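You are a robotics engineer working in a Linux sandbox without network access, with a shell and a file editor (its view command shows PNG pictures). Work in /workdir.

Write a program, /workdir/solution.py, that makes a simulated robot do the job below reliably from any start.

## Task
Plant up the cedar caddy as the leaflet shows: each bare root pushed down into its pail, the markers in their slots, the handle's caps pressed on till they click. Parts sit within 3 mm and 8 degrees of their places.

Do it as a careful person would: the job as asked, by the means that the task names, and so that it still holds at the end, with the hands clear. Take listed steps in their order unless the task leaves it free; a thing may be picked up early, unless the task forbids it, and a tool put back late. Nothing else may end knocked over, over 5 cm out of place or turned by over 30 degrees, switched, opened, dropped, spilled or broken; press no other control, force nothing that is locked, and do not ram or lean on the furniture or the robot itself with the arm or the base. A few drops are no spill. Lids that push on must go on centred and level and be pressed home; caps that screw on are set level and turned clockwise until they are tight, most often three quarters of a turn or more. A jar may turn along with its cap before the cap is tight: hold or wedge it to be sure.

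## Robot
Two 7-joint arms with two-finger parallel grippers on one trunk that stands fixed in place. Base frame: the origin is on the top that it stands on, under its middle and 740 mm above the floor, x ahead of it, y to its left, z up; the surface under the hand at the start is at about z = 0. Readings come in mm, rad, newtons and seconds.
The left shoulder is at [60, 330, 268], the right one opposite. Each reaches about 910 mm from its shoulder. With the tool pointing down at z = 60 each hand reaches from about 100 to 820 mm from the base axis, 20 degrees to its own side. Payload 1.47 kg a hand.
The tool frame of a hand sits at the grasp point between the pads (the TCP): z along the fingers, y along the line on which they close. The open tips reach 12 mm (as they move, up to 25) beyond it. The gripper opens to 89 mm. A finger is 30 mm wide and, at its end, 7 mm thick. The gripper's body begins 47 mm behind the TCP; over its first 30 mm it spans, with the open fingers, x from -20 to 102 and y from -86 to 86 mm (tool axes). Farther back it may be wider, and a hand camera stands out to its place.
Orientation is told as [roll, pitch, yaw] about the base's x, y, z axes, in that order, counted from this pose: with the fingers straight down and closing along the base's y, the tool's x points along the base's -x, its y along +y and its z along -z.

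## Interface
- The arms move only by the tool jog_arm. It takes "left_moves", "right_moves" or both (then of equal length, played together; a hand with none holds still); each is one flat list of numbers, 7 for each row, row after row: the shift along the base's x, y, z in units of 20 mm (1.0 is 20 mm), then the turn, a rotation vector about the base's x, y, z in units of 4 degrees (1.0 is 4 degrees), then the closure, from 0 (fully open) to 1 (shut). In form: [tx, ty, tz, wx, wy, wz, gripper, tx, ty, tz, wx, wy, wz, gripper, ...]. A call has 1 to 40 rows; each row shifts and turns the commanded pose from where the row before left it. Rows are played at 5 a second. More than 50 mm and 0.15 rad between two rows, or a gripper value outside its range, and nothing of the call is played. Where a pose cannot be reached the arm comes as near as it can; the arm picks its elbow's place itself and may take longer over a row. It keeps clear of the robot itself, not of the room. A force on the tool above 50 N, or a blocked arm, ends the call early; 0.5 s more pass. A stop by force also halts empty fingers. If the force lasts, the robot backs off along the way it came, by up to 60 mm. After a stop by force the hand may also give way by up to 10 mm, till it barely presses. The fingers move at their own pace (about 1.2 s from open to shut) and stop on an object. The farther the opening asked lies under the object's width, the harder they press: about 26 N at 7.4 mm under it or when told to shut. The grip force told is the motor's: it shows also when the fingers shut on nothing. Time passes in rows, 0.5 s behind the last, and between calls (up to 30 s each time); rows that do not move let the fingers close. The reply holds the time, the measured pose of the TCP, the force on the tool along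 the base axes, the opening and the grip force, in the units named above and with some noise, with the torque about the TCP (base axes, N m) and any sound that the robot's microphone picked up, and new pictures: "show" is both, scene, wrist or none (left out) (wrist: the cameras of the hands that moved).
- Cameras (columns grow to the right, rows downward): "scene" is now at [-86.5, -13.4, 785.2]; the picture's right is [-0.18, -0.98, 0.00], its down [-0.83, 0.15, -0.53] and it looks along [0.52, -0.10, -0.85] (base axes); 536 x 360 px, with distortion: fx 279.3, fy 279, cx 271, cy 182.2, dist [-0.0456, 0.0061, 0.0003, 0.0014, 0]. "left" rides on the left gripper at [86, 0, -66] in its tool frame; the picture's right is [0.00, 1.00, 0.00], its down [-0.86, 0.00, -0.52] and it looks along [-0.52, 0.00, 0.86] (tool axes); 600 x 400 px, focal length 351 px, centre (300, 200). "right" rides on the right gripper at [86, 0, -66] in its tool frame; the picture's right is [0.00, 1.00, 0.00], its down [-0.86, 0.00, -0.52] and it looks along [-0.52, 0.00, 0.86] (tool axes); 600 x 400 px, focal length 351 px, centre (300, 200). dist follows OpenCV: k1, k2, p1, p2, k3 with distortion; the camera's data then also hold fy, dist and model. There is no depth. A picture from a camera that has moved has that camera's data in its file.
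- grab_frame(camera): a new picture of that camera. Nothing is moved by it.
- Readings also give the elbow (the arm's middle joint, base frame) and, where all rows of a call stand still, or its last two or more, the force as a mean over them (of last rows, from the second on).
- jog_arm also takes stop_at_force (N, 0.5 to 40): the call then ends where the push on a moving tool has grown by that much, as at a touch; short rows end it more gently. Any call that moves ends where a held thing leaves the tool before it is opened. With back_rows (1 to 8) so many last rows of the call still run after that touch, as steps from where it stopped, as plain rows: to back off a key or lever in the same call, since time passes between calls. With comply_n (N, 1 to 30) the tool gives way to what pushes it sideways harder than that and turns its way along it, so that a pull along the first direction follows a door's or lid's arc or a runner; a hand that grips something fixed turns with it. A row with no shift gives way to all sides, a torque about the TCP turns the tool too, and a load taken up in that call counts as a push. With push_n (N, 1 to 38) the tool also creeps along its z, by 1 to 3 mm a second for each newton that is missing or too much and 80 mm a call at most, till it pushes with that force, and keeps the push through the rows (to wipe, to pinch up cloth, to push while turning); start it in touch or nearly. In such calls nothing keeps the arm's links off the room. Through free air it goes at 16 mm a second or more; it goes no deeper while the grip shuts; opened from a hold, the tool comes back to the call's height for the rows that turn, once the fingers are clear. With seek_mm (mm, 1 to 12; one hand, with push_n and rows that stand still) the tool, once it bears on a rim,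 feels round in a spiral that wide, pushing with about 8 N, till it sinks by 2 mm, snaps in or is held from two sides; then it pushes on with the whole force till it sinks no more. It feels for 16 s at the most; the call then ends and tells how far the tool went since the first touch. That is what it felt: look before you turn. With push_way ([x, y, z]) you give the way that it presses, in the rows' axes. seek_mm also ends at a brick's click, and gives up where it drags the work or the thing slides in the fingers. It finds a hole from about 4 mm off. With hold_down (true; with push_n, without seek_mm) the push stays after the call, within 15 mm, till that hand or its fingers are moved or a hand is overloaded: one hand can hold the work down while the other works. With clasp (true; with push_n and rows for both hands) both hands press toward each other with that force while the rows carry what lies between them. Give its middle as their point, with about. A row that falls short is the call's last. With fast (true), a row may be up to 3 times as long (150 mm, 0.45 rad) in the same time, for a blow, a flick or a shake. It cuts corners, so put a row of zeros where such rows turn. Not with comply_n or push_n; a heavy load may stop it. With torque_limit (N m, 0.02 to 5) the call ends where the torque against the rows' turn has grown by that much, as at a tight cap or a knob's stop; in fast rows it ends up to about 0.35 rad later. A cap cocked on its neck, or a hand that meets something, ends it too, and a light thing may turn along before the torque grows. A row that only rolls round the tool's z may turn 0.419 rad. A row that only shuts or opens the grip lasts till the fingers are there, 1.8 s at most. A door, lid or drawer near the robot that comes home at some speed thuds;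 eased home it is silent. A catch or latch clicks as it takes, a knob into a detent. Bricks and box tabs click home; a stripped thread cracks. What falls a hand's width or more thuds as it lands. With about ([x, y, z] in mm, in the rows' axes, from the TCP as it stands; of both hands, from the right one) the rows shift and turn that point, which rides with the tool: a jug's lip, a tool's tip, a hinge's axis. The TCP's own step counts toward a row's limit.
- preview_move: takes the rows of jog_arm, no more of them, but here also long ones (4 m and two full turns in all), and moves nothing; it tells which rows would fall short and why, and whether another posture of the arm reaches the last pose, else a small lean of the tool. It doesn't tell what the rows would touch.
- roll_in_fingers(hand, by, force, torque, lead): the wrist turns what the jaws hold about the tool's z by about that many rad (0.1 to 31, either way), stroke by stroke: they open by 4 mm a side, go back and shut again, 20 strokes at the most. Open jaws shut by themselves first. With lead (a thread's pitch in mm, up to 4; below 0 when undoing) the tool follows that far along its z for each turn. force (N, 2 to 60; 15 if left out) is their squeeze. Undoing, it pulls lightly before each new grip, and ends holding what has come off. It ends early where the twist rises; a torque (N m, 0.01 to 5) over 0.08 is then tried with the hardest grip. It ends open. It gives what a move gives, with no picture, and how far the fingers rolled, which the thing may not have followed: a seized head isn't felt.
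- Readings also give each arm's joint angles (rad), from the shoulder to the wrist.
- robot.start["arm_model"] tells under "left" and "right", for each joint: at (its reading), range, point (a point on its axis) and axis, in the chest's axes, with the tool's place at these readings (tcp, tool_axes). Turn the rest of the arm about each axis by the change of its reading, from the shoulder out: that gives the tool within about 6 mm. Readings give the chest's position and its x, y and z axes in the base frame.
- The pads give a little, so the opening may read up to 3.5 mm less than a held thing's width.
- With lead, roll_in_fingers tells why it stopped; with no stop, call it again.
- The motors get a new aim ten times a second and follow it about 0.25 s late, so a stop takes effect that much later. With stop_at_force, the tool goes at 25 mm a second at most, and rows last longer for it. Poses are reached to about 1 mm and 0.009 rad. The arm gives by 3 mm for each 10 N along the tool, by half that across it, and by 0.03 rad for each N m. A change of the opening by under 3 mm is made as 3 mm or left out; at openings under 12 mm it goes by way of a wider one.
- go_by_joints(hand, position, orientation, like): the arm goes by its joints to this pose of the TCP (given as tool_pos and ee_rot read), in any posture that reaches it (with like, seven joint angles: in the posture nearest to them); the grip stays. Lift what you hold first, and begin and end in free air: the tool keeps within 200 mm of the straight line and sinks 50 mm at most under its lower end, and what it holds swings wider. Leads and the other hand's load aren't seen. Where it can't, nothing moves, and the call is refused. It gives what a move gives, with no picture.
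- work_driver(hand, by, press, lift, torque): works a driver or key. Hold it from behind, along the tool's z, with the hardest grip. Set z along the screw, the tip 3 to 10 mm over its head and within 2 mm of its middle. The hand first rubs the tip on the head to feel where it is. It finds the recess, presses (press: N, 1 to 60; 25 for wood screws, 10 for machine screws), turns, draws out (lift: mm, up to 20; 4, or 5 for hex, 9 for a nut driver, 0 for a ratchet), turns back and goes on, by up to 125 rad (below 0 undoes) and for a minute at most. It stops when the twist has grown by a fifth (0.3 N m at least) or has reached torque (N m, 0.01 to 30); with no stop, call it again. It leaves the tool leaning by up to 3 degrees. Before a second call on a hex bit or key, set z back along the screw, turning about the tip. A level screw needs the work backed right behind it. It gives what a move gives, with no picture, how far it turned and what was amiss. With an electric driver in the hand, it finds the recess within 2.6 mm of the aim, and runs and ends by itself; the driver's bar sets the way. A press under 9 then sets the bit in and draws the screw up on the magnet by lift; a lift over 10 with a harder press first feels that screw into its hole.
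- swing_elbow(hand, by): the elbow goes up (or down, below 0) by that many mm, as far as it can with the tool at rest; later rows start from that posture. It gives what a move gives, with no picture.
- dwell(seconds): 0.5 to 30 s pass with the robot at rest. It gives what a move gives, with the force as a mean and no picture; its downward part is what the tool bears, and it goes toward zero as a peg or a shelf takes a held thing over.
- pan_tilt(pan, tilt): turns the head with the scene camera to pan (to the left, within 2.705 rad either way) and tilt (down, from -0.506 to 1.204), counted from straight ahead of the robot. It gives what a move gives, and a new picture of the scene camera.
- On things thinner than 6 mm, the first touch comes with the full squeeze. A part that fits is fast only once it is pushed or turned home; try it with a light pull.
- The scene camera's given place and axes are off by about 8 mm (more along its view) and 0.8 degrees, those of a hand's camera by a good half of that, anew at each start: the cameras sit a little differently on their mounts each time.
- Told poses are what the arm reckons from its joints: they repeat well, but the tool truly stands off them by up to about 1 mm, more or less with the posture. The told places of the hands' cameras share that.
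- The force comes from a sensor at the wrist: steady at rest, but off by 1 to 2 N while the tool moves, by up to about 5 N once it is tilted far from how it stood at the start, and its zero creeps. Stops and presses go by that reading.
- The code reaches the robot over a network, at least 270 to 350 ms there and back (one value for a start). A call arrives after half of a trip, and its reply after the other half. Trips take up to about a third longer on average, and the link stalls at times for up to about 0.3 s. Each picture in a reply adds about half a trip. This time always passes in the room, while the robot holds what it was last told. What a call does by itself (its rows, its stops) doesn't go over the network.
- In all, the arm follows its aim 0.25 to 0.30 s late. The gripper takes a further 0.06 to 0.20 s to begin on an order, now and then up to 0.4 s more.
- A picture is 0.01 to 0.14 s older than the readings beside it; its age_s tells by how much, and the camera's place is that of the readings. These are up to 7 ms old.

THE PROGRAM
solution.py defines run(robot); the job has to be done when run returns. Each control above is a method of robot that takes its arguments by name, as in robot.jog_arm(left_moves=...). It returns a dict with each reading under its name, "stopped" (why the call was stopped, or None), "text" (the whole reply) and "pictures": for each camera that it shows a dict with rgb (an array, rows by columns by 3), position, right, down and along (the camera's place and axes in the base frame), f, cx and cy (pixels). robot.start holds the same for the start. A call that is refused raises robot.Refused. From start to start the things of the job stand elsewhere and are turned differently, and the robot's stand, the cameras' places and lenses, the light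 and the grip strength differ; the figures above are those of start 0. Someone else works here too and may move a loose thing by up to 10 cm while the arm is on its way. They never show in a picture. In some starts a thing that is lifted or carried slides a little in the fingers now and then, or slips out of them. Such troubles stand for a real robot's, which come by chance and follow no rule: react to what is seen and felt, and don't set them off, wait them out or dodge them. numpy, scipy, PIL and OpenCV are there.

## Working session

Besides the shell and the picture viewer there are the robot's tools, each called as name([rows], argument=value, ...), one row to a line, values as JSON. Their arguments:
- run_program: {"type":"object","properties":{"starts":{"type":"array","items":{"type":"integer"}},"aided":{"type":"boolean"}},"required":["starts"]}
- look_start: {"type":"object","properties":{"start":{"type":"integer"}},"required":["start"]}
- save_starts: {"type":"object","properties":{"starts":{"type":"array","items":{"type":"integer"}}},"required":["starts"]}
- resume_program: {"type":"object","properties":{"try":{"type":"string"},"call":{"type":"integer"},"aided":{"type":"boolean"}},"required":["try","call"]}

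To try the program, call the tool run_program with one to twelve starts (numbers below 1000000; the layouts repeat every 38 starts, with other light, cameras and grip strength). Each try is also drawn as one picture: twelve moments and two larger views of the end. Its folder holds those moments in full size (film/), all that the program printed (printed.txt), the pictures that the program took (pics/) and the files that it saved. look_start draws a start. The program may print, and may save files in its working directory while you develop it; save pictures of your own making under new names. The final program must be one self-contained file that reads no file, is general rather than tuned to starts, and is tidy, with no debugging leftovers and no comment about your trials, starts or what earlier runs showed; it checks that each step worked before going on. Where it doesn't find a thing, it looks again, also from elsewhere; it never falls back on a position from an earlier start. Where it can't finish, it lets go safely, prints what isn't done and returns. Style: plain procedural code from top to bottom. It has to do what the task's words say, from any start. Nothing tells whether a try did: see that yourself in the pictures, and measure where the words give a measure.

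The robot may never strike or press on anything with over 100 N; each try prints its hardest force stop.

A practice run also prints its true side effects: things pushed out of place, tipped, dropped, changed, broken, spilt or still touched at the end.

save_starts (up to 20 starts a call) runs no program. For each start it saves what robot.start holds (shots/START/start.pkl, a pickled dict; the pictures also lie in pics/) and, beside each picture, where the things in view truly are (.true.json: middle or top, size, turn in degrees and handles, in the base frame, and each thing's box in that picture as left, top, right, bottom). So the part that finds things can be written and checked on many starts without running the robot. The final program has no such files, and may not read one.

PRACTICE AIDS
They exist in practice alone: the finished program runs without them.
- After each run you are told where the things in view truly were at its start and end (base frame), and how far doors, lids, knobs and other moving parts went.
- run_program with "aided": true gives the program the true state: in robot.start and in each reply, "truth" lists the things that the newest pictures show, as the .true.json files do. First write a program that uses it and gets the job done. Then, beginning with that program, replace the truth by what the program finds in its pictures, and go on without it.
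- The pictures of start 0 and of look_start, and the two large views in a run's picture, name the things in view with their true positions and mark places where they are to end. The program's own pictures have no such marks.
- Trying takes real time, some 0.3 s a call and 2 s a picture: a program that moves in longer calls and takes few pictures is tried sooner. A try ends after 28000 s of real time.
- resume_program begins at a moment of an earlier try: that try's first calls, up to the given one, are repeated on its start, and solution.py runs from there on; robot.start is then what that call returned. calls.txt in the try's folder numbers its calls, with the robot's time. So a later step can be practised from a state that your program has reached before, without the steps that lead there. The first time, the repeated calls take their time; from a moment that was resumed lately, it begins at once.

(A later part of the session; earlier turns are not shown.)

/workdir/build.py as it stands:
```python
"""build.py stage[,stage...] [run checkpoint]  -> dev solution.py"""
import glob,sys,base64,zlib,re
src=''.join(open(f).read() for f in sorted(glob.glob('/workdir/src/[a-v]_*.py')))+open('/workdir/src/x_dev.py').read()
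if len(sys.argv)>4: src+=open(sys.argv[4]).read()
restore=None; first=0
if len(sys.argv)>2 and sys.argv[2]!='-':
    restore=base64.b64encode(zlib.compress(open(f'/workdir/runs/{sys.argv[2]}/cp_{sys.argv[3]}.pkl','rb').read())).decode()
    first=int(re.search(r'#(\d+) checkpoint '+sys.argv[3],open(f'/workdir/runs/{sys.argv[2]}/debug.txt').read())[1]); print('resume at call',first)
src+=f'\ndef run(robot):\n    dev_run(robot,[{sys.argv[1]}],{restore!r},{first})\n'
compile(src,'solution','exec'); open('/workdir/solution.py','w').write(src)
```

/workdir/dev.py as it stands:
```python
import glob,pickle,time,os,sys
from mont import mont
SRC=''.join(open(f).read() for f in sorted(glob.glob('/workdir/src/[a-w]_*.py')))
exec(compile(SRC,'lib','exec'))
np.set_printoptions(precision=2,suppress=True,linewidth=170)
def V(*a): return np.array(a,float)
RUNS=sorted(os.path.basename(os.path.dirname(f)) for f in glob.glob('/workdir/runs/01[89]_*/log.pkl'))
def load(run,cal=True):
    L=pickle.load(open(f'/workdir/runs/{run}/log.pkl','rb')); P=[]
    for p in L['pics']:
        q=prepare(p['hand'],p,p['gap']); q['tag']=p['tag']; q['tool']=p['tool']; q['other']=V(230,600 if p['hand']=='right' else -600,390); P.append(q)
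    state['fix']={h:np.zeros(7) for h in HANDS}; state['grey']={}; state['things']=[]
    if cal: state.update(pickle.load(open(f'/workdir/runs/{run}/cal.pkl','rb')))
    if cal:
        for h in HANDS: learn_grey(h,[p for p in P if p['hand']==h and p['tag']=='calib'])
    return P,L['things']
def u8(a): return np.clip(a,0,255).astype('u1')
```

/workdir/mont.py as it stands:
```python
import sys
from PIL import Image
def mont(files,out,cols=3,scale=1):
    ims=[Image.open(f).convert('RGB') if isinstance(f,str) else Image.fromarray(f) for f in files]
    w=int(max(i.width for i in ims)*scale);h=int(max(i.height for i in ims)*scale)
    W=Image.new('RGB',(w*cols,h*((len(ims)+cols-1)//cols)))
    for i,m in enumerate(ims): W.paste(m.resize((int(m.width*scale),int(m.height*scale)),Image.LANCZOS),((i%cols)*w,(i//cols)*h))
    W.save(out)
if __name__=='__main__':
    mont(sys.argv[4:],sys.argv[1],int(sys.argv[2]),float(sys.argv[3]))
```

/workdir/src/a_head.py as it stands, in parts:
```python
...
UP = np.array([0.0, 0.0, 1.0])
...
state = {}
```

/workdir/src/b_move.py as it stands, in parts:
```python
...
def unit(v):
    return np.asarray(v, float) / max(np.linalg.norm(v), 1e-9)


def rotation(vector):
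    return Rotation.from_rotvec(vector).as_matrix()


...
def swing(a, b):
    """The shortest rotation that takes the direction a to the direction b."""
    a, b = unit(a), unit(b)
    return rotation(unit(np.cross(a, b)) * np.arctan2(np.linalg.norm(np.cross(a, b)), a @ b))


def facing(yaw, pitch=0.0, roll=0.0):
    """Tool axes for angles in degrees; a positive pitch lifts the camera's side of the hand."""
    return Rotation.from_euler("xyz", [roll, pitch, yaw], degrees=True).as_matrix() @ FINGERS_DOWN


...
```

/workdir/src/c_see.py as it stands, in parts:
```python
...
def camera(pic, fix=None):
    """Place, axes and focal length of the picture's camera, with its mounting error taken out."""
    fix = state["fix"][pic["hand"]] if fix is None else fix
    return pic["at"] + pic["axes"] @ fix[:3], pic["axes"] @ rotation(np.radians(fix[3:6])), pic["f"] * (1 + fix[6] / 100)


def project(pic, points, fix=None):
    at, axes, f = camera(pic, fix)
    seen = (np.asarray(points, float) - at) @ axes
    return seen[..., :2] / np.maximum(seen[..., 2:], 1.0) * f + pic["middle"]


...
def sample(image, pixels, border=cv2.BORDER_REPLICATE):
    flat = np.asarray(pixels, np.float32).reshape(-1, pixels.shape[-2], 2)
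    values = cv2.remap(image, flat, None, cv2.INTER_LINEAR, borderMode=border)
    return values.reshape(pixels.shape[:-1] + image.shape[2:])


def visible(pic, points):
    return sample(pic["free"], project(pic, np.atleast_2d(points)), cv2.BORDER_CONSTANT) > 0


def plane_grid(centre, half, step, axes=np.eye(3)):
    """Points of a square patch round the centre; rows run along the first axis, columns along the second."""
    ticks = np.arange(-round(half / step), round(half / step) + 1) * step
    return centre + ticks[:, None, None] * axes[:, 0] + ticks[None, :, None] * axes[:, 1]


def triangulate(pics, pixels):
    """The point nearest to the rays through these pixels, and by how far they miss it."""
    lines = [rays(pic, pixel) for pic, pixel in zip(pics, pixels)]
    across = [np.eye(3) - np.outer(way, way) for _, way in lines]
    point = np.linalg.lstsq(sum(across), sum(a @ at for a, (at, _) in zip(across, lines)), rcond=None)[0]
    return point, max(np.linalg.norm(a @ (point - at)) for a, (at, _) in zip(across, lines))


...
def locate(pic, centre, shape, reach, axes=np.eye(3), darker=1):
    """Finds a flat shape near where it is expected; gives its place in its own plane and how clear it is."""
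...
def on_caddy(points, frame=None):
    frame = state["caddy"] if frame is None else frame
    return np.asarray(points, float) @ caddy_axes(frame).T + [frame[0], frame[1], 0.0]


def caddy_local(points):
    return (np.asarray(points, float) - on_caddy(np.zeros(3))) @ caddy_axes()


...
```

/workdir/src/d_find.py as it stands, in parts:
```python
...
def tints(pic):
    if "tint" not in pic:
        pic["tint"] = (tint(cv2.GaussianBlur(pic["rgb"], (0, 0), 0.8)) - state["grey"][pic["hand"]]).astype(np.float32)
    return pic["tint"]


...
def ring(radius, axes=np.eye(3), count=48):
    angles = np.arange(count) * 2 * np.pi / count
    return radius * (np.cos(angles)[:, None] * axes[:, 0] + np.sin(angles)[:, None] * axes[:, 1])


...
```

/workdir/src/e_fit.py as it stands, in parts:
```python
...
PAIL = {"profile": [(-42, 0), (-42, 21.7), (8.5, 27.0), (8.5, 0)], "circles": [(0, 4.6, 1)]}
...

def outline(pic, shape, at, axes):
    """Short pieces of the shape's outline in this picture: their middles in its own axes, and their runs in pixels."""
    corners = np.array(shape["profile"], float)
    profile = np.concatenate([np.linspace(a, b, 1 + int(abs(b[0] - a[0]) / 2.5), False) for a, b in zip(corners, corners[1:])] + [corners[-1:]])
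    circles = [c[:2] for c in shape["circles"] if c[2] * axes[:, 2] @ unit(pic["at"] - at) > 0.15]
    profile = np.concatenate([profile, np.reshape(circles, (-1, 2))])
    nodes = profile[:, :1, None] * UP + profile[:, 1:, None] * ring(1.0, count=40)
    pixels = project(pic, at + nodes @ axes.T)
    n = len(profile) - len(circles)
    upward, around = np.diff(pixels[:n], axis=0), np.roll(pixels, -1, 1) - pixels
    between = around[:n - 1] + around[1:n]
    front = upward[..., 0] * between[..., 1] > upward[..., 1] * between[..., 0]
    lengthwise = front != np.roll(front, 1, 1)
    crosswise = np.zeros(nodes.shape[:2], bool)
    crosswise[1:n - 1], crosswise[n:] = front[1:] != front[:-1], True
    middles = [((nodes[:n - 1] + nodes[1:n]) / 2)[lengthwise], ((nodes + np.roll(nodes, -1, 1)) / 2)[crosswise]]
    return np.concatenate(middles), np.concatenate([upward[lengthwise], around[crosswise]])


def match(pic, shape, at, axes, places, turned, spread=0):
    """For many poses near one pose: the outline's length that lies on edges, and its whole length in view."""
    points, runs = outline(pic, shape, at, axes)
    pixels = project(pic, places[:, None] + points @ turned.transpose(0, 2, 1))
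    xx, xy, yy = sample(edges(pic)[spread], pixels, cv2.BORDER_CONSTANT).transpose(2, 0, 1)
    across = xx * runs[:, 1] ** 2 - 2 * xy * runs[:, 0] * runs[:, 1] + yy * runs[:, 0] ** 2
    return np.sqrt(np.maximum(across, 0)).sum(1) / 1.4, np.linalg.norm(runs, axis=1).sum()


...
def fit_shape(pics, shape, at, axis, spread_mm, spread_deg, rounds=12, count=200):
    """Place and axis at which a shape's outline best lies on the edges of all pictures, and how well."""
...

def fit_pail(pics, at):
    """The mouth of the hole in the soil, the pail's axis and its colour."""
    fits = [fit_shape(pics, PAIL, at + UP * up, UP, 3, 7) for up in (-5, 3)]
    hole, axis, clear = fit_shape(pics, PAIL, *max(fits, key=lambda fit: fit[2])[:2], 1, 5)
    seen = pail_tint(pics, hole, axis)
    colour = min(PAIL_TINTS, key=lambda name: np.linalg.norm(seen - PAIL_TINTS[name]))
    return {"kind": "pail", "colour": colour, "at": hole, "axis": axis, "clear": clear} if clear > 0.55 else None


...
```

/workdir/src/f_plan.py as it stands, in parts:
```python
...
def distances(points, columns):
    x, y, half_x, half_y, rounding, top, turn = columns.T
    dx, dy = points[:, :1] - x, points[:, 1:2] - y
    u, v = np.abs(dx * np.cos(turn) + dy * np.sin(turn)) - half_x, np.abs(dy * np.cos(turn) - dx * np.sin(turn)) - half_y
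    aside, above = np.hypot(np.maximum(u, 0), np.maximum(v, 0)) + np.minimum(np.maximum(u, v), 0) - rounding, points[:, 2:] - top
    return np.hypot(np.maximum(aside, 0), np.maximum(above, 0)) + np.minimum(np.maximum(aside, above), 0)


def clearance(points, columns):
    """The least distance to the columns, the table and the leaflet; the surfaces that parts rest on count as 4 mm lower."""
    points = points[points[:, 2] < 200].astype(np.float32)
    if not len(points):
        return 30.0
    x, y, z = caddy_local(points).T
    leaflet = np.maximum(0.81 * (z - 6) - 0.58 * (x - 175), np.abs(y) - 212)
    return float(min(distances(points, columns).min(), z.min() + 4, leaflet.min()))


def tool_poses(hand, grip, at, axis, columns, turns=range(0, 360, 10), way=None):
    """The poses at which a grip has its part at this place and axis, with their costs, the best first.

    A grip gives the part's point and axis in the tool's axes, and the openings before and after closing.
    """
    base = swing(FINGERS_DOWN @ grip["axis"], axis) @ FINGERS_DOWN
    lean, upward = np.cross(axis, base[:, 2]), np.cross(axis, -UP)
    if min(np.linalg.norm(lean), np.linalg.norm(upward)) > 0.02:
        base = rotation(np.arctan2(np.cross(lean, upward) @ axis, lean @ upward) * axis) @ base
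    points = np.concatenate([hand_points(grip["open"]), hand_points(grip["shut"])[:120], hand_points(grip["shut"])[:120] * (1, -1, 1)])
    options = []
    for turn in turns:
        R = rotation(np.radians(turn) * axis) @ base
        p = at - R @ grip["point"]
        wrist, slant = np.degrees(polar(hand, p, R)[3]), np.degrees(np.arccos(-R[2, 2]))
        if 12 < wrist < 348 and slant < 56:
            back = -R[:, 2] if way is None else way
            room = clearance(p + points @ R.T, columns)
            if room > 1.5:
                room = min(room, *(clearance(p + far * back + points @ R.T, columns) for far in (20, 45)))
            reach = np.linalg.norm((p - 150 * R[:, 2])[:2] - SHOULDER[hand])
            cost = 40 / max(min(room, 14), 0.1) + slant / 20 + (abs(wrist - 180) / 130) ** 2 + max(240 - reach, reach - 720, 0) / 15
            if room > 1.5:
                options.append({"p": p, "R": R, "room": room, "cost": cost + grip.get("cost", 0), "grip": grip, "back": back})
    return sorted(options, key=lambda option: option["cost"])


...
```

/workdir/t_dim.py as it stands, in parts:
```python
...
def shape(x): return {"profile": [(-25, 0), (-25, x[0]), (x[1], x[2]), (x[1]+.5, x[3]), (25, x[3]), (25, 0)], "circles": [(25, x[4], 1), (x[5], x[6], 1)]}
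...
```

```bash
cd /workdir; for s in 2 8 3; do echo == $s; cut -c1-200 runs/020_start$s/debug.txt | head -32; done
```

```text
== 2
#48 t118 l [363.7 -90.  0. ] ((pai None [388. 130.] 8.87) (pai None [298. 131.] 3.60) (pai None [415. 264.] 2.82) (pai None [318. 326.] 1.95) (ros pale [ 484. -380.] 3.59) (ros blue [ 324. -403.] 3.46
#48 checkpoint look_round
#55 t134 l pail white [388.1 129.8 51.5] 15.24 0 | F [0.1 0. 0.2] gap 88.8 0.1  
#65 STOP stopped in row 7 (left hand): the held thing left the tool; the commanded pose is now the 
#65 THUD
#71 t161 l seated None | F [ 0.1 -0.2 0.1] gap 68.0 0.0  
#78 t171 l pail yellow [298.2 129.5 50.6] 18.67 0 | F [0. 0. 0.2] gap 68.0 0.0  
#90 t196 l pail down [ 0.1 -0.1 1.1] 15.00 [ 0.  0. 18.4] [ 0. 0. -1.] | F [ 0.  0. -0.3] gap 54.3 16.1  
#96 t205 l seated ([-1.6 -0.3 0.8] [-0.  -0.02 1. ] yellow) | F [ 0.1 -0.4 0.2] gap 68.0 0.1  
#103 t215 l pail blue [415.3 263.8 50.4] 35.73 -12 | F [ 0.1 -0.1 0.3] gap 68.0 0.0  
#117 t244 l pail down [-0.4 0.4 1. ] 10.29 [-3.5 -0. 19. ] [ 0.2 -0.  -0.98] | F [-0.1 0. -0.2] gap 54.3 15.8  
#123 t253 l seated ([-0.2 -1.4 1.2] [ 0.01 -0.04 1. ] blue) | F [-0.2 -0.2 0.3] gap 68.0 0.0  
#130 t265 l pail green [317.4 327.4 46.7] 40.05 12 | F [-0.1 -0.3 0.4] gap 68.0 0.0  
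#142 t290 l pail down [-0.15 0.13 0.51] 8.81 [ 1.  0. 19.2] [-0.18 -0.  -0.98] | F [1.8 1.2 0.3] gap 54.0 17.0  
#148 t300 l seated ([-0.9 -1.2 2.7] [-0.02 -0.05 1. ] green) | F [-0.2 -0.2 0.6] gap 68.0 0.0  
GIVEUP the pails could not all be seated
== 8
#48 t126 l [ 365.5 -189.6  0. ] ((pai None [390. 30.] 8.65) (pai None [300. 31.] 3.93) (pai None [344. 232.] 2.85) (pai None [530. 75.] 0.67) (ros pale [ 421. -418.] 3.99) (ros blue [ 487. -460.] 3.69
#48 checkpoint look_round
#55 t142 l pail white [389.4 30.5 51.4] 15.57 0 | F [0. 0.1 0.1] gap 88.9 0.1  
#68 t172 l pail down [-0.3 -0.1 2.1] 15.00 [ 0.  0. 18.4] [ 0. 0. -1.] | F [0.2 0.3 0.4] gap 54.2 27.3  
#74 t182 l seated ([-0.4 1.2 3. ] [-0.02 0.04 1. ] white) | F [0. 0.1 0. ] gap 67.9 0.1  
#81 t192 l pail yellow [299.6 30.  49.6] 20.40 0 | F [-0.1 0.4 0.1] gap 67.9 0.1  
#93 t218 l pail down [-0.02 -0.03 0.86] 15.00 [ 0.  0. 18.4] [ 0. 0. -1.] | F [-0.1 0.4 -0.6] gap 54.2 27.0  
#99 t228 l seated ([-1.2 0.5 2.7] [0.  0.02 1. ] yellow) | F [-0.2 0.1 0.4] gap 67.9 0.2  
#106 t240 l pail blue [343. 229.5 46.8] 39.71 -12 | F [0.3 0.2 0. ] gap 67.9 0.1  
#118 t267 l pail down [ 0.3 -0.4 1.7] 9.62 [-1.5 -0. 20. ] [ 0.27 -0.  -0.96] | F [-0.3 0.4 0.4] gap 54.2 27.0  
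#124 t277 l seated ([1.5 0. 2.7] [ 0.17 -0.  0.98] blue) | F [-0.1 0.3 0.5] gap 67.9 0.0  
#137 t296 l pail green [530.  74.2 50.4] 18.85 12 | F [0. 0.4 0.1] gap 67.9 0.1  
#138 t302 l not reached | F [-4.6 0.7 7.7] gap 67.9 0.2  
#145 t311 l pail green [530.1 74.3 50.3] 17.65 12 | F [-0.1 0.4 0.4] gap 67.9 0.1  
#150 t321 l not reached | F [-6.6 1.  0.4] gap 67.9 0.0  
#157 t331 l pail green [529.9 74.2 50.4] 18.99 12 | F [-0.2 0.3 0.2] gap 67.9 0.1  
#158 t336 l not reached | F [-5.2 1.4 8.3] gap 67.9 0.0  
#165 t345 l pail green [530.  74.4 50.4] 17.25 12 | F [-0.2 0.2 0.5] gap 67.9 0.0  
#170 t355 l not reached | F [-6.2 1.  0.1] gap 67.9 0.1  
#177 t365 l pail green [530.  74.1 50.4] 17.64 12 | F [-0.2 0.2 0.6] gap 67.9 0.2  
#182 t375 l not reached | F [-6.9 0.9 0.4] gap 67.9 0.0  
#189 t385 l pail green [530.2 74.1 50.4] 18.62 12 | F [-0.1 0.6 0.2] gap 67.9 0.1  
#190 t390 l not reached | F [-4.6 1.  7.3] gap 67.9 0.0  
GIVEUP the pails could not all be seated
== 3
#48 t119 l [364.4 -90.6  0. ] ((pai None [426. 112.] 8.55) (pai None [322. 119.] 4.30) (pai None [546. 188.] 2.42) (pai None [301. 326.] 2.27) (ros pale [ 498. -134.] 5.74) (ros blue [ 325. -404.] 3.4
#48 checkpoint look_round
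#55 t135 l pail white [427.9 111.  51.7] 11.78 0 | F [-0.1 -0.6 -0.1] gap 88.9 0.1  
#67 t160 l pail down [0.1 0.5 5.1] 15.00 [ 0.  0. 18.4] [ 0. 0. -1.] | F [ 0. -0.1 -0.6] gap 54.2 21.4  stopped in row 6 (left hand): the force on the too
#73 t170 l seated ([ 0.6 -0.3 3.6] [ 0.17 -0.01 0.99] white) | F [-0.1 -0.7 -0.3] gap 67.9 0.0  
#86 t190 l pail yellow [321.7 118.2 51.1] 13.99 0 | F [ 0. -0.4 -0.1] gap 67.9 0.1  
#98 t215 l pail down [ 0.2 -0.2 2.6] 15.00 [ 0.  0. 18.4] [ 0. 0. -1.] | F [0. 0. 0.3] gap 53.8 21.2  stopped in row 6 (left hand): the force on the too
#104 t224 l seated ([-1.6 0.  1.9] [0.05 0.01 1. ] yellow) | F [-0.2 -0.1 -0.3] gap 67.9 0.0  
#111 t234 l pail blue [547.9 187.5 46.7] 25.32 -12 | F [-0.1 -0.1 -0.2] gap 67.9 0.1  
#123 t258 l pail down [-0.3 -0.  1.2] 9.22 [-2.1 0. 17.6] [ 0.22 0.  -0.98] | F [0. 0.5 0.3] gap 54.2 21.4  
#129 t268 l seated ([-0.3 -0.9 1.9] [ 0.02 -0.02 1. ] blue) | F [-0.3 -0.3 -0.2] gap 68.2 0.1  
#136 t280 l pail green [300.4 326.7 46.6] 39.95 12 | F [ 0.1 -0.2 -0.3] gap 68.2 0.1  
#148 t306 l pail down [0.07 0.55 0.39] 6.61 [ 0.9 0. 18.9] [-0.15 -0.  -0.99] | F [ 0.4 0.8 -1.1] gap 54.2 21.5  
#154 t316 l seated ([-1.1 -1.  1.4] [ 0.  -0.01 1. ] green) | F [-0.1 -0.3 -0.5] gap 67.9 0.1  
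GIVEUP the pails could not all be seated
```

```bash
cd /workdir; sed -n '56,67p' runs/020_start2/calls.txt | cut -c1-200; sed -n '130,152p' runs/020_start8/calls.txt | cut -c1-220; ls runs/020_start8/ runs/020_start8/film; cat >> dev.py <<'E'
def loadrun(run):
    L=pickle.load(open(f'/workdir/runs/{run}/pics.pkl','rb')); state.update(fix=L['fix'],grey=L['grey'],caddy=L['caddy'],things=[],placed=[],not_there=[])
    for p in L['pics']: p['rgb']=cv2.imdecode(p['rgb'],1).astype('f4'); p['free']=cv2.imdecode(p['free'],0)
    return L['pics']
def at_call(P,n): return [p for p in P if p['call']<=n][-1]
def truths(p,name=''):
    T=p['truth'] or []; T=T['things'] if isinstance(T,dict) else T
    return [t for t in T if name in t['name']]
def sheet(ims,out='pics/a.png',cols=4):
    ims=[u8(i) for i in ims]; ims+=[np.zeros_like(ims[0])]*(-len(ims)%cols)
    cv2.imwrite(out,np.vstack([np.hstack(ims[i:i+cols]) for i in range(0,len(ims),cols)])[...,::-1])
def crop(p,c,half=55,size=220):
    px=project(p,V(*c)); at,ax,f=camera(p); d=(V(*c)-at)@ax[:,2]; s=size/(2*half*f/d)
    M=np.array([[s,0,size/2-s*px[0]],[0,s,size/2-s*px[1]]]); return cv2.warpAffine(u8(p['rgb']),M,(size,size),flags=cv2.INTER_CUBIC),M
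def draw(p,shape,at,axis,half,size=200,c=None):
    im,M=crop(p,at if c is None else c,half,size); A=swing(UP,axis); pts,_=outline(p,shape,at,A); px=project(p,at+pts@A.T)@M[:,:2].T+M[:,2]
    for x,y in px: cv2.circle(im,(int(round(x)),int(round(y))),0,(255,0,255),-1)
    return im
def tooled(p,h=None):
    q,R=p['poses'][h or p['hand']]; return dict(p,at=(p['at']-q)@R,axes=R.T@p['axes'])
def DEBUG(*a): pass
E
python - <<'E'
from dev import *
P=loadrun('020_start2'); ims=[at_call(P,n)['rgb'] for n in (58,63,70)]; print([p['call'] for p in P[25:40]]); print([(t['name'],t['centre'],t['tilt']) for t in truths(P[-1],'pail')+truths(at_call(P,77),'pail')])
P=loadrun('020_start8'); ims+=[at_call(P,n)['rgb'] for n in (62,135,149)]
sheet([cv2.resize(i,None,fx=.8,fy=.8) for i in ims],cols=3)
E
```

```text
56 139.3 s jog_arm
57 140.9 s jog_arm
58 141.2 s grab_frame
59 144.3 s jog_arm
60 146.5 s jog_arm
61 148.1 s jog_arm
62 149.3 s jog_arm
63 149.6 s grab_frame
64 150.2 s preview_move
65 152.2 s jog_arm
66 153.8 s jog_arm
67 155.3 s jog_arm
130 284.8 s grab_frame
131 290.1 s jog_arm
132 290.5 s grab_frame
133 293.2 s jog_arm
134 293.5 s grab_frame
135 296.2 s jog_arm
136 296.6 s grab_frame
137 298.2 s preview_move
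138 301.5 s jog_arm
139 304.7 s jog_arm
140 305.0 s grab_frame
141 307.7 s jog_arm
142 308.0 s grab_frame
143 310.7 s jog_arm
144 311.0 s grab_frame
145 312.8 s preview_move
146 316.1 s jog_arm
147 317.8 s jog_arm
148 318.2 s grab_frame
149 320.0 s jog_arm
150 321.3 s jog_arm
151 324.6 s jog_arm
152 325.0 s grab_frame
runs/020_start8/:
calls.txt
cp_look_round.pkl
debug.txt
film
film.png
pics
pics.pkl
printed.txt
solution.py

runs/020_start8/film:
00_0s.png
01_24s.png
02_60s.png
03_81s.png
04_114s.png
05_145s.png
06_186s.png
07_222s.png
08_263s.png
09_311s.png
10_385s.png
11_451s.png
[54, 58, 63, 69, 71, 73, 75, 77, 81, 86, 94, 96, 98, 100, 102]
[('small green pail', [375.0, 12.0, 41.0], 0), ('small yellow pail', [374.0, -56.0, 41.0], 0), ('small white pail', [368.0, 154.0, 32.0], 83), ('small blue pail', [375.0, -193.0, 41.0], 0), ('small green pail', [319.0, 321.0, 31.0], 19), ('small yellow pail', [300.0, 130.0, 33.0], 0), ('small white pail', [368.0, 154.0, 32.0], 83), ('small blue pail', [417.0, 264.0, 33.0], 0)]
```

View /workdir/pics/a.png

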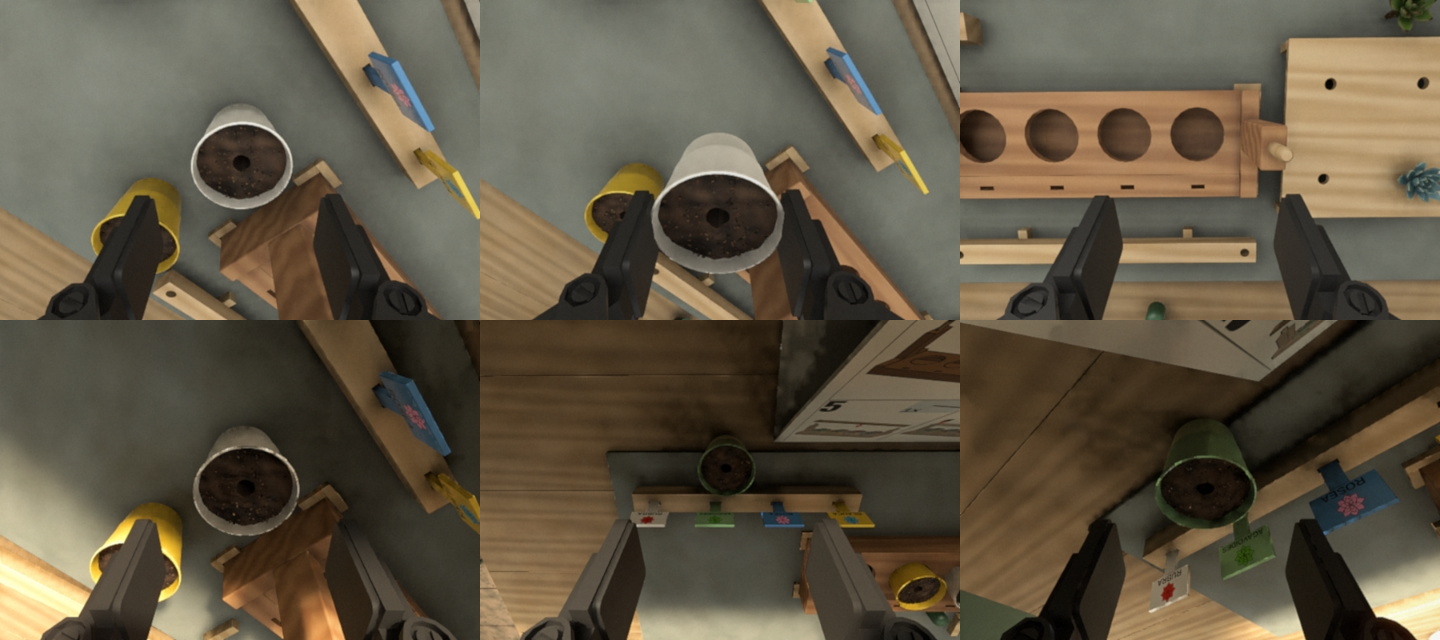

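```bash
cd /workdir
python - <<'E'
s=open('src/b_move.py').read()
s=s.replace('''    a, b = unit(a), unit(b)
    return rotation(unit(np.cross(a, b)) * np.arctan2(np.linalg.norm(np.cross(a, b)), a @ b))''','''    about = np.cross(a, b)
    if np.linalg.norm(about) < 1e-7 and np.dot(a, b) < 0:
        return rotation(np.pi * unit(np.cross(a, (0.6, 0.8, 0.1))))
    return rotation(unit(about) * np.arctan2(np.linalg.norm(about), np.dot(a, b)))''')
s=s.replace('''def facing(''','''def angle(a, b):
    return np.degrees(np.arctan2(np.linalg.norm(np.cross(a, b)), np.dot(a, b)))


def facing(''')
open('src/b_move.py','w').write(s)
s=open('src/f_plan.py').read()
s=s.replace("np.degrees(np.arccos(-R[2, 2]))","angle(R[:, 2], -UP)")
s=s.replace('''    points = points[points[:, 2] < 200].astype(np.float32)
    if not len(points):
        return 30.0
    x, y, z = caddy_local(points).T
    leaflet = np.maximum(0.81 * (z - 6) - 0.58 * (x - 175), np.abs(y) - 212)
    return float(min(distances(points, columns).min(), z.min() + 4, leaflet.min()))''','''    x, y, z = caddy_local(points).T
    leaflet = np.max([0.584 * z - 0.812 * (x - 173), np.abs(y) - 214, z - 272], 0)
    low = points[z < max(190, z.min() + 1)].astype(np.float32)
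    return float(min(distances(low, columns).min(), z.min() + 4, leaflet.min()))''')
open('src/f_plan.py','w').write(s)
s=open('src/e_fit.py').read()
a=s.index('def outline'); b=s.index('def match')
s=s[:a]+'''def outline(pic, shape, at, axes):
    """Short pieces of the shape's outline in this picture: their middles in its own axes, and their runs in pixels."""
    def mesh(profile):
        nodes = profile[:, :1, None] * UP + profile[:, 1:, None] * ring(1.0, count=40)
        pixels = project(pic, at + nodes @ axes.T)
        return nodes, (nodes + np.roll(nodes, -1, 1)) / 2, np.diff(pixels, axis=0), np.roll(pixels, -1, 1) - pixels

    circles = [circle[:2] for circle in shape["circles"] if circle[2] * axes[:, 2] @ unit(pic["at"] - at) > 0.15]
    _, middles, _, runs = mesh(np.reshape(circles, (-1, 2)))
    pieces = [(middles.reshape(-1, 3), runs.reshape(-1, 2))]
    if shape["profile"]:
        corners = np.array(shape["profile"], float)
        nodes, middles, upward, around = mesh(np.concatenate(
            [np.linspace(a, b, 1 + int(abs(b[0] - a[0]) / 2.5), False) for a, b in zip(corners, corners[1:])] + [corners[-1:]]))
        between = around[:-1] + around[1:]
        front = upward[..., 0] * between[..., 1] > upward[..., 1] * between[..., 0]
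        lengthwise, crosswise = front != np.roll(front, 1, 1), front[1:] != front[:-1]
        pieces += [(((nodes[:-1] + nodes[1:]) / 2)[lengthwise], upward[lengthwise]), (middles[1:-1][crosswise], around[1:-1][crosswise])]
    return [np.concatenate(part) for part in zip(*pieces)]


'''+s[b:]
s=s.replace('CAP = {','PAIL_TOP = {"profile": [], "circles": [(8.5, 26.6, 1), (0, 4.6, 1)]}\nCAP = {')
s=s.replace('''def fit_pail(pics, at):''','''def fit_pail(pics, at, shape=PAIL):''').replace("fit_shape(pics, PAIL, at + UP","fit_shape(pics, shape, at + UP").replace("fit_shape(pics, PAIL, *max","fit_shape(pics, shape, *max")
open('src/e_fit.py','w').write(s)
E
cat > t_a.py <<'E'
from dev import *
for run,cs in (('020_start3',(73,104,129,154)),('020_start8',(74,99,124)),('020_start2',(96,123,148))):
    P=loadrun(run)
    for c in cs:
        i=[p['call'] for p in P].index(c); ps=P[i-1:i+1]; t=min(truths(ps[0],'pail'),key=lambda t:abs(t['centre'][1]-(ps[0]['at'][1]+ps[1]['at'][1])/2)+abs(t['centre'][0]-375)); at=V(*t['centre'])+16.5*UP
        f=fit_pail(ps,at,PAIL_TOP); h=[locate(p,at+UP,(4.5,),4) for p in ps]; hh,m=triangulate(ps,[project(p,x[0]) for p,x in zip(ps,h)])
        print(run,t['name'],t['tilt'],f['at']-at,angle(f['axis'],UP).round(1),round(f['clear'],2),f['colour'],'hole',hh-at,m.round(1),[round(x[1],2) for x in h])
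E
python t_a.py
```

```text
020_start3 small white pail 0 [-0.45 -0.85  3.72] 1.0 0.9 white hole [-0.16 -0.88  2.53] 0.1 [np.float64(0.94), np.float64(0.93)]
020_start3 small yellow pail 1 [-1.07 -0.75  3.01] 5.4 0.85 yellow hole [-0.29 -0.78  2.6 ] 0.2 [np.float64(0.86), np.float64(0.93)]
020_start3 small blue pail 0 [-0.66 -1.56  2.32] 2.9 0.88 blue hole [-0.54 -0.97  1.02] 0.0 [np.float64(0.93), np.float64(0.87)]
020_start3 small green pail 0 [-1.66 -0.53  2.37] 3.8 0.9 green hole [-1.07 -0.61  1.26] 0.1 [np.float64(0.86), np.float64(0.95)]
020_start8 small white pail 1 [ -0.36   0.47 -11.  ] 12.2 0.82 white hole [0.56 0.13 1.23] 0.1 [np.float64(0.91), np.float64(0.9)]
020_start8 small yellow pail 0 [-0.63  0.7   3.37] 2.6 0.78 yellow hole [0.03 0.33 1.78] 0.2 [np.float64(0.9), np.float64(0.91)]
020_start8 small blue pail 0 [0.14 0.41 2.28] 0.6 0.84 blue hole [0.61 0.49 1.31] 0.1 [np.float64(0.92), np.float64(0.93)]
020_start2 small yellow pail 0 [-1.03  0.28  0.61] 1.9 0.88 yellow hole [-1.02  0.32  1.72] 0.1 [np.float64(0.94), np.float64(0.93)]
020_start2 small blue pail 0 [-1.02 -0.18  2.19] 2.2 0.87 blue hole [-1.05  0.36  0.91] 0.0 [np.float64(0.95), np.float64(0.91)]
020_start2 small green pail 0 [-1.84 -0.6   3.89] 1.7 0.86 green hole [-1.52 -0.51  1.81] 0.1 [np.float64(0.92), np.float64(0.93)]
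```

```bash
cd /workdir; cat > t_a.py <<'E'
from dev import *
ims=[]
for run in RUNS[0:13:2]:
    P,T=load(run); out=[]
    for y in (135,205,275,345):
        c=on_caddy((110,y,58)); S=[p for p in P if p['tag'] in('survey','calib') or p['tag'][0]=='marker']; S=[p for p in S if visible(p,c+V([0,25,15],[0,-25,15],[0,25,-50],[0,-25,-50])).all() and abs(unit(p['at']-c)[0])>.25]
        pts=on_caddy([(110,y+u,z) for u in (-17,-14,14,17) for z in range(52,70,3)])
        out.append(f"{len(S)} {np.median(np.concatenate([sample(tints(p),project(p,pts)) for p in S]),0)}" if S else '-')
    print(run[9:],*out)
P=loadrun('020_start8')
for n,ys in ((149,(205,275,345)),(62,(135,205))):
    p=at_call(P,n)
    for y in ys:
        g=plane_grid(on_caddy((108.5,y,40)),37.5,.25,np.array([[0,0,-1],[0,-1,0],[1,0,0]]).T.astype(float)); im=u8(sample(p['rgb'],project(p,g))*1.8)
        for k in range(0,301,40): im[(k+22)%301,::4]=255; im[::4,(k+30)%301]=255
        ims.append(im)
sheet(ims,cols=5)
E
python t_a.py
```

```text
2 3 [ 0.22 -0.82] - - -
8 2 [ 0.24 -1.08] 1 [-0.52  0.37] - -
22 3 [ 0.22 -0.85] - - -
25 2 [ 0.23 -0.94] - - -
29 3 [ 0.22 -0.87] - - -
35 3 [ 0.22 -0.86] - - -
7 2 [ 0.23 -1.03] - - -
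```

View /workdir/pics/a.png

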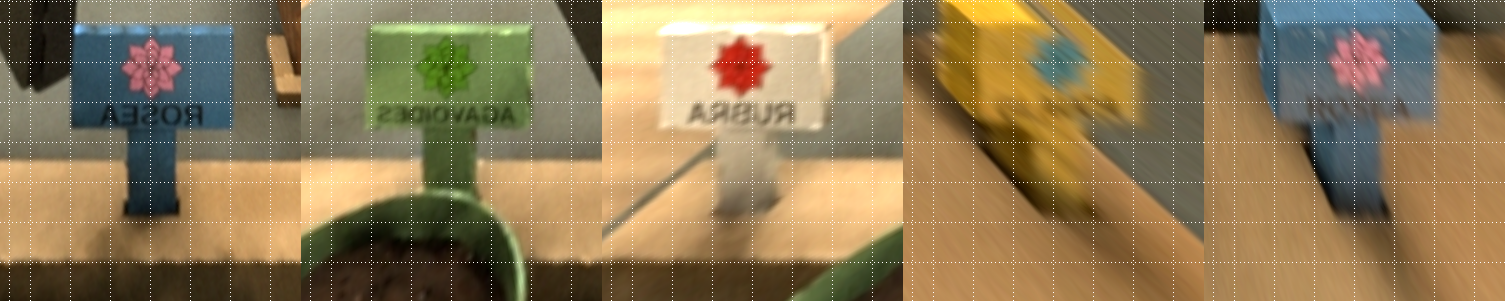

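```bash
cd /workdir; ls runs | tr '\n' ' '; for r in 014 015; do f=$(ls -d runs/${r}_* | head -1); echo "== $f"; sed -n '/^def run/,$p' $f/solution.py | cut -c1-220; cut -c1-170 $f/printed.txt | tail -32; done
```

```text
002_start1 004_start0 005_start0 006_start0 007_start0 008_start0 009_start0 010_start0 011_start2 012_start0 013_start0 014_start0 015_start0 016_start0 017_start0 018_start2 018_start32 018_start8 019_start10 019_start22 019_start24 019_start25 019_start26 019_start29 019_start3 019_start35 019_start37 019_start7 020_start2 020_start3 020_start8 == runs/014_start0
def run(robot):
    begin(robot); h='right'; state['closure'][h]=1.0
    A=V(59.74,0.4,27.22); B=V(-240.25,0,26.9)
    shift(h,UP*15,still=3); show(h)
    R=facing(-90)
    def ends():
        q,Q=pose(h); return q+Q@A,q+Q@B
    def loads():
        F=reading(h,'ft_force')-F0; T=reading(h,'ft_torque')-T0
        zb=(0.06*F[2]-T[0])/0.3; xb=(T[2]+0.06*F[0])/0.3
        return V(F[0]-xb,F[1],F[2]-zb),V(xb,0,zb)
    def put(a,b,**k):
        Q=swing(R@(B-A),b-a)@R; return (a-Q@A,Q)
    for ea,eb in ((V(1.5,.8,0),2.0),(V(-2.2,0,0),-3.0)):
        a=V(375,60,161)+ea; b=V(375+eb,-240,167)
        state['aim'][h]=pose(h)
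        print(settle(h,*put(a,b),A)); play(h,[],still=3); F0=reading(h,'ft_force'); T0=reading(h,'ft_torque')
        for i in range(24):
            fa,fb=loads(); print(i,*ends(),'fa',fa,'fb',fb)
            a=a+V(.3*fa[0],.3*fa[1],0); b=b+V(1.0*fb[0],0,0)
            if fa[2]<3 and a[2]>153: a[2]-=1
            if fb[2]<.8 and b[2]>153: b[2]-=1
            play(h,[put(a,b)],still=3)
            if max(e[2] for e in ends())<154.5: break
        tell(snap(h,'x'),'handle bar')
        shift(h,UP*15,step=5,still=3); show(h); tell(snap(h,'x'),'handle bar')
12 [375.75  60.67 152.18] [ 375.89 -239.31  155.5 ] fa [ 0.07 -0.1   0.27] fb [-0.27  0.    0.03]
   TRUE handle bar [376.0, -89.0, 160.0] yaw -90.0 tilt 0
 84.2 right [375.2, 0.8, 195.4] [  0.17   0.   -89.9 ] F [0.0, -0.6, -0.7] T [0.14, 0.0, 0.0] gap 22.0 26.1  
   TRUE handle bar [376.0, -90.0, 175.0] yaw -90.0 tilt 0
[ 0.22 -0.06 -0.53]
0 [372.58  60.06 161.73] [ 372.12 -239.86  168.35] fa [0. 0. 0.] fb [0. 0. 0.]
1 [373.08  60.26 159.03] [ 372.62 -239.66  165.65] fa [ 0.05 -0.1   0.11] fb [ 0.05  0.   -0.01]
2 [373.08  60.26 159.13] [ 372.62 -239.66  165.75] fa [-0.03 -0.1  -0.01] fb [ 0.03  0.   -0.09]
3 [373.01  60.27 158.47] [ 372.55 -239.67  163.89] fa [-0.11 -0.7   1.81] fb [ 0.01  0.   -0.01]
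4 [372.91  60.08 158.41] [ 372.45 -239.88  162.63] fa [-0.11  0.4   3.67] fb [ 0.01  0.   -0.17]
5 [372.91  59.98 158.41] [ 372.45 -239.98  162.63] fa [-0.03  0.2   3.73] fb [ 0.03  0.   -0.23]
6 [372.91  59.98 158.31] [ 372.45 -239.98  162.53] fa [-0.07  0.3   3.75] fb [ 0.07  0.   -0.15]
7 [372.95  60.33 158.54] [ 373.09 -239.66  160.06] fa [-0.69 -1.    3.77] fb [-0.01  0.    0.03]
8 [372.95  60.43 158.54] [ 373.09 -239.56  160.06] fa [-0.5  -0.9   3.58] fb [0.   0.   0.02]
9 [372.95  60.39 158.56] [ 373.09 -239.6   159.48] fa [-0.33  0.4   3.77] fb [0.13 0.   0.03]
10 [373.18  60.33 158.5 ] [ 374.21 -239.65  156.72] fa [0.11 0.8  3.37] fb [ 0.19  0.   -0.07]
11 [373.18  60.23 158.5 ] [ 374.21 -239.75  156.72] fa [0.11 0.8  3.34] fb [ 0.19  0.   -0.04]
12 [373.18  60.23 158.5 ] [ 374.21 -239.75  156.72] fa [0.19 0.7  3.31] fb [ 0.21  0.   -0.01]
13 [373.07  60.02 158.46] [ 374.41 -239.92  153.38] fa [-0.41 -0.6   3.71] fb [0.11 0.   0.09]
14 [373.07  60.12 158.46] [ 374.41 -239.82  153.38] fa [-0.13 -0.4   3.61] fb [0.13 0.   0.19]
15 [373.07  60.12 158.46] [ 374.41 -239.82  153.38] fa [-0.1  -0.4   3.51] fb [0.1  0.   0.09]
16 [373.07  60.22 158.36] [ 374.41 -239.72  153.28] fa [-0.18 -0.1   3.49] fb [0.08 0.   0.21]
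17 [373.19  60.22 158.36] [ 373.93 -239.73  153.28] fa [-0.02 -0.3   3.35] fb [0.12 0.   0.05]
18 [373.19  60.22 158.36] [ 373.93 -239.73  153.28] fa [ 0.06 -0.2   3.59] fb [0.14 0.   0.11]
19 [372.97  59.72 158.36] [ 374.31 -240.22  153.28] fa [0.29 1.5  3.11] fb [ 0.11  0.   -0.01]
20 [372.97  59.62 158.36] [ 374.31 -240.32  153.28] fa [-0.18  0.2   3.51] fb [0.08 0.   0.09]
21 [372.97  59.62 158.36] [ 374.31 -240.32  153.28] fa [-0.18  0.2   3.51] fb [0.08 0.   0.09]
22 [373.07  59.62 158.36] [ 374.41 -240.32  153.28] fa [-0.1   0.    3.45] fb [ 0.1   0.   -0.05]
23 [373.07  59.62 158.36] [ 374.41 -240.32  153.28] fa [-0.1  0.2  3.4] fb [0.1 0.  0.1]
   TRUE handle bar [374.0, -90.0, 162.0] yaw -90.0 tilt 1
 135.3 right [372.6, -0.3, 198.1] [ -0.17   0.57 -89.73] F [0.0, -0.3, -0.8] T [0.11, 0.0, 0.0] gap 22.0 26.0  
   TRUE handle bar [373.0, -90.0, 176.0] yaw -90.0 tilt 1
== runs/015_start0
def run(robot):
    begin(robot); h='right'; state['closure'][h]=1.0
    shift(h,V(-.3,0,-22),step=3,still=2,stop_at_force=6); show(h)
    set_gap(h,40,4); show(h); shift(h,UP*50); tell(snap(h,'x'),'handle bar')
    for c,peg,R,e in ((V(207,-120,19),V(375.3,60.3,159),facing(-90),V(1.2,0,0)),(V(259,-438,19),V(375.3,-239.7,159),facing(-90),V(0,-1.0,0))):
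        travel(h,c+UP*80,R); set_gap(h,45); snap(h,'cpre%d'%c[0]); print(settle(h,c+UP*17,R)); set_gap(h,0,6); show(h)
        shift(h,UP*60,still=1); snap(h,'cheld%d'%c[0])
        travel(h,peg+UP*60,R); print(settle(h,peg+UP*31+e,R))
        for i in range(22):
            shift(h,-UP*1.5,still=2); show(h,i)
            if reading(h,'ft_force')[2]>30: break
        tell(snap(h,'x'),'wooden cap')
        set_gap(h,40,4); shift(h,UP*50,still=1); tell(snap(h,'cdone%d'%c[0]),'wooden cap')
   TRUE wooden cap [377.0, 62.0, 159.0] yaw -86.0 tilt 0
   TRUE wooden cap [259.0, -438.0, 19.0] yaw 99.0 tilt 0
   TRUE wooden cap [376.0, 61.0, 159.0] yaw -86.0 tilt 0
[ 0.  -0.3  0.6]
 159.0 right [259.3, -437.8, 35.5] [ -0.17   0.   -89.9 ] F [0.0, -0.2, 0.2] T [0.07, -0.01, 0.0] gap 21.7 25.7  
[-0.3 -0.1  1.2]
0 167.7 right [375.3, -240.5, 188.1] [ -0.11   0.   -90.01] F [0.0, 0.0, 0.1] T [0.0, 0.01, 0.01] gap 21.7 25.3  
1 169.2 right [375.3, -240.4, 186.1] [ -0.11   0.   -90.01] F [0.1, -0.3, -0.1] T [0.06, 0.02, 0.01] gap 21.7 25.8  
2 170.7 right [375.6, -240.3, 186.1] [  0.     0.06 -90.01] F [0.4, -0.2, 2.4] T [0.07, 0.0, 0.01] gap 21.7 26.4  
3 172.2 right [375.8, -240.2, 186.1] [  0.     0.06 -90.01] F [-0.9, -0.7, 4.9] T [0.07, 0.01, 0.01] gap 21.7 25.8  
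4 173.7 right [376.2, -240.4, 186.1] [  0.11   0.17 -90.01] F [-2.3, 0.3, 8.7] T [0.13, 0.03, 0.02] gap 21.7 26.2  
5 175.2 right [376.5, -240.2, 186.0] [  0.23   0.11 -90.13] F [-1.8, -2.0, 10.5] T [0.03, 0.03, 0.01] gap 21.7 25.8  
6 176.6 right [377.4, -240.8, 184.7] [  0.29   0.17 -90.01] F [-1.4, -1.9, 11.6] T [0.07, -0.01, 0.01] gap 21.7 26.3  
7 178.1 right [376.8, -238.9, 179.5] [  0.29   0.29 -90.01] F [2.9, 3.3, 2.9] T [0.12, -0.08, 0.01] gap 21.7 26.4  
8 179.6 right [376.5, -238.8, 178.2] [  0.29   0.29 -89.9 ] F [2.9, 4.5, 2.8] T [0.14, -0.06, 0.01] gap 21.7 26.0  
9 181.0 right [377.0, -238.8, 176.8] [  0.29   0.29 -89.9 ] F [3.2, 4.2, 3.2] T [0.08, -0.05, 0.01] gap 21.7 26.0  
10 182.5 right [377.2, -239.0, 176.0] [  0.29   0.17 -89.9 ] F [1.9, 3.8, 4.3] T [0.04, -0.02, 0.02] gap 21.7 25.9  
11 184.0 right [377.3, -238.6, 174.9] [  0.17   0.11 -89.9 ] F [1.2, 4.0, 5.4] T [0.0, 0.0, 0.02] gap 21.7 25.8  
12 185.4 right [377.1, -238.7, 173.8] [  0.17   0.17 -89.9 ] F [0.6, 3.5, 7.0] T [-0.01, 0.02, 0.01] gap 21.7 26.3  
13 186.9 right [377.2, -238.7, 173.4] [  0.29   0.17 -89.9 ] F [-0.7, 3.0, 9.2] T [0.0, 0.03, 0.01] gap 21.7 25.6  
14 188.3 right [377.3, -238.6, 172.5] [  0.17   0.17 -90.01] F [-1.9, 2.6, 11.9] T [0.02, 0.11, -0.02] gap 21.7 25.4 snap 
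15 189.8 right [377.2, -238.7, 172.4] [  0.29   0.17 -90.01] F [-0.6, 1.6, 13.0] T [0.01, 0.08, -0.02] gap 21.7 25.3  
16 191.3 right [377.5, -238.8, 171.6] [  0.17   0.17 -90.01] F [-3.2, 2.1, 14.5] T [0.03, 0.1, -0.03] gap 21.7 25.6  
17 192.8 right [377.4, -238.8, 171.4] [  0.4    0.23 -90.01] F [-2.8, 0.7, 17.4] T [-0.01, 0.1, -0.03] gap 21.7 25.8  
18 194.3 right [377.5, -238.8, 171.3] [  0.4    0.23 -90.01] F [-4.2, 0.3, 19.9] T [-0.03, 0.1, -0.03] gap 21.7 25.8  
19 195.9 right [377.6, -238.9, 171.2] [  0.4    0.23 -90.01] F [-6.5, -0.7, 24.4] T [-0.03, 0.12, -0.02] gap 21.7 25.8  
20 197.3 right [377.7, -238.9, 171.1] [  0.52   0.23 -90.01] F [-7.9, -1.1, 26.7] T [-0.06, 0.11, 0.0] gap 21.7 26.1  
21 198.8 right [377.9, -238.9, 170.9] [  0.52   0.23 -90.01] F [-9.1, -1.6, 29.0] T [-0.06, 0.11, 0.0] gap 21.7 25.7  
   TRUE wooden cap [378.0, -239.0, 159.0] yaw 103.0 tilt 0
   TRUE wooden cap [377.0, 61.0, 159.0] yaw -86.0 tilt 0
   TRUE wooden cap [377.0, -239.0, 159.0] yaw 103.0 tilt 0
   TRUE wooden cap [377.0, 61.0, 159.0] yaw -86.0 tilt 0
```

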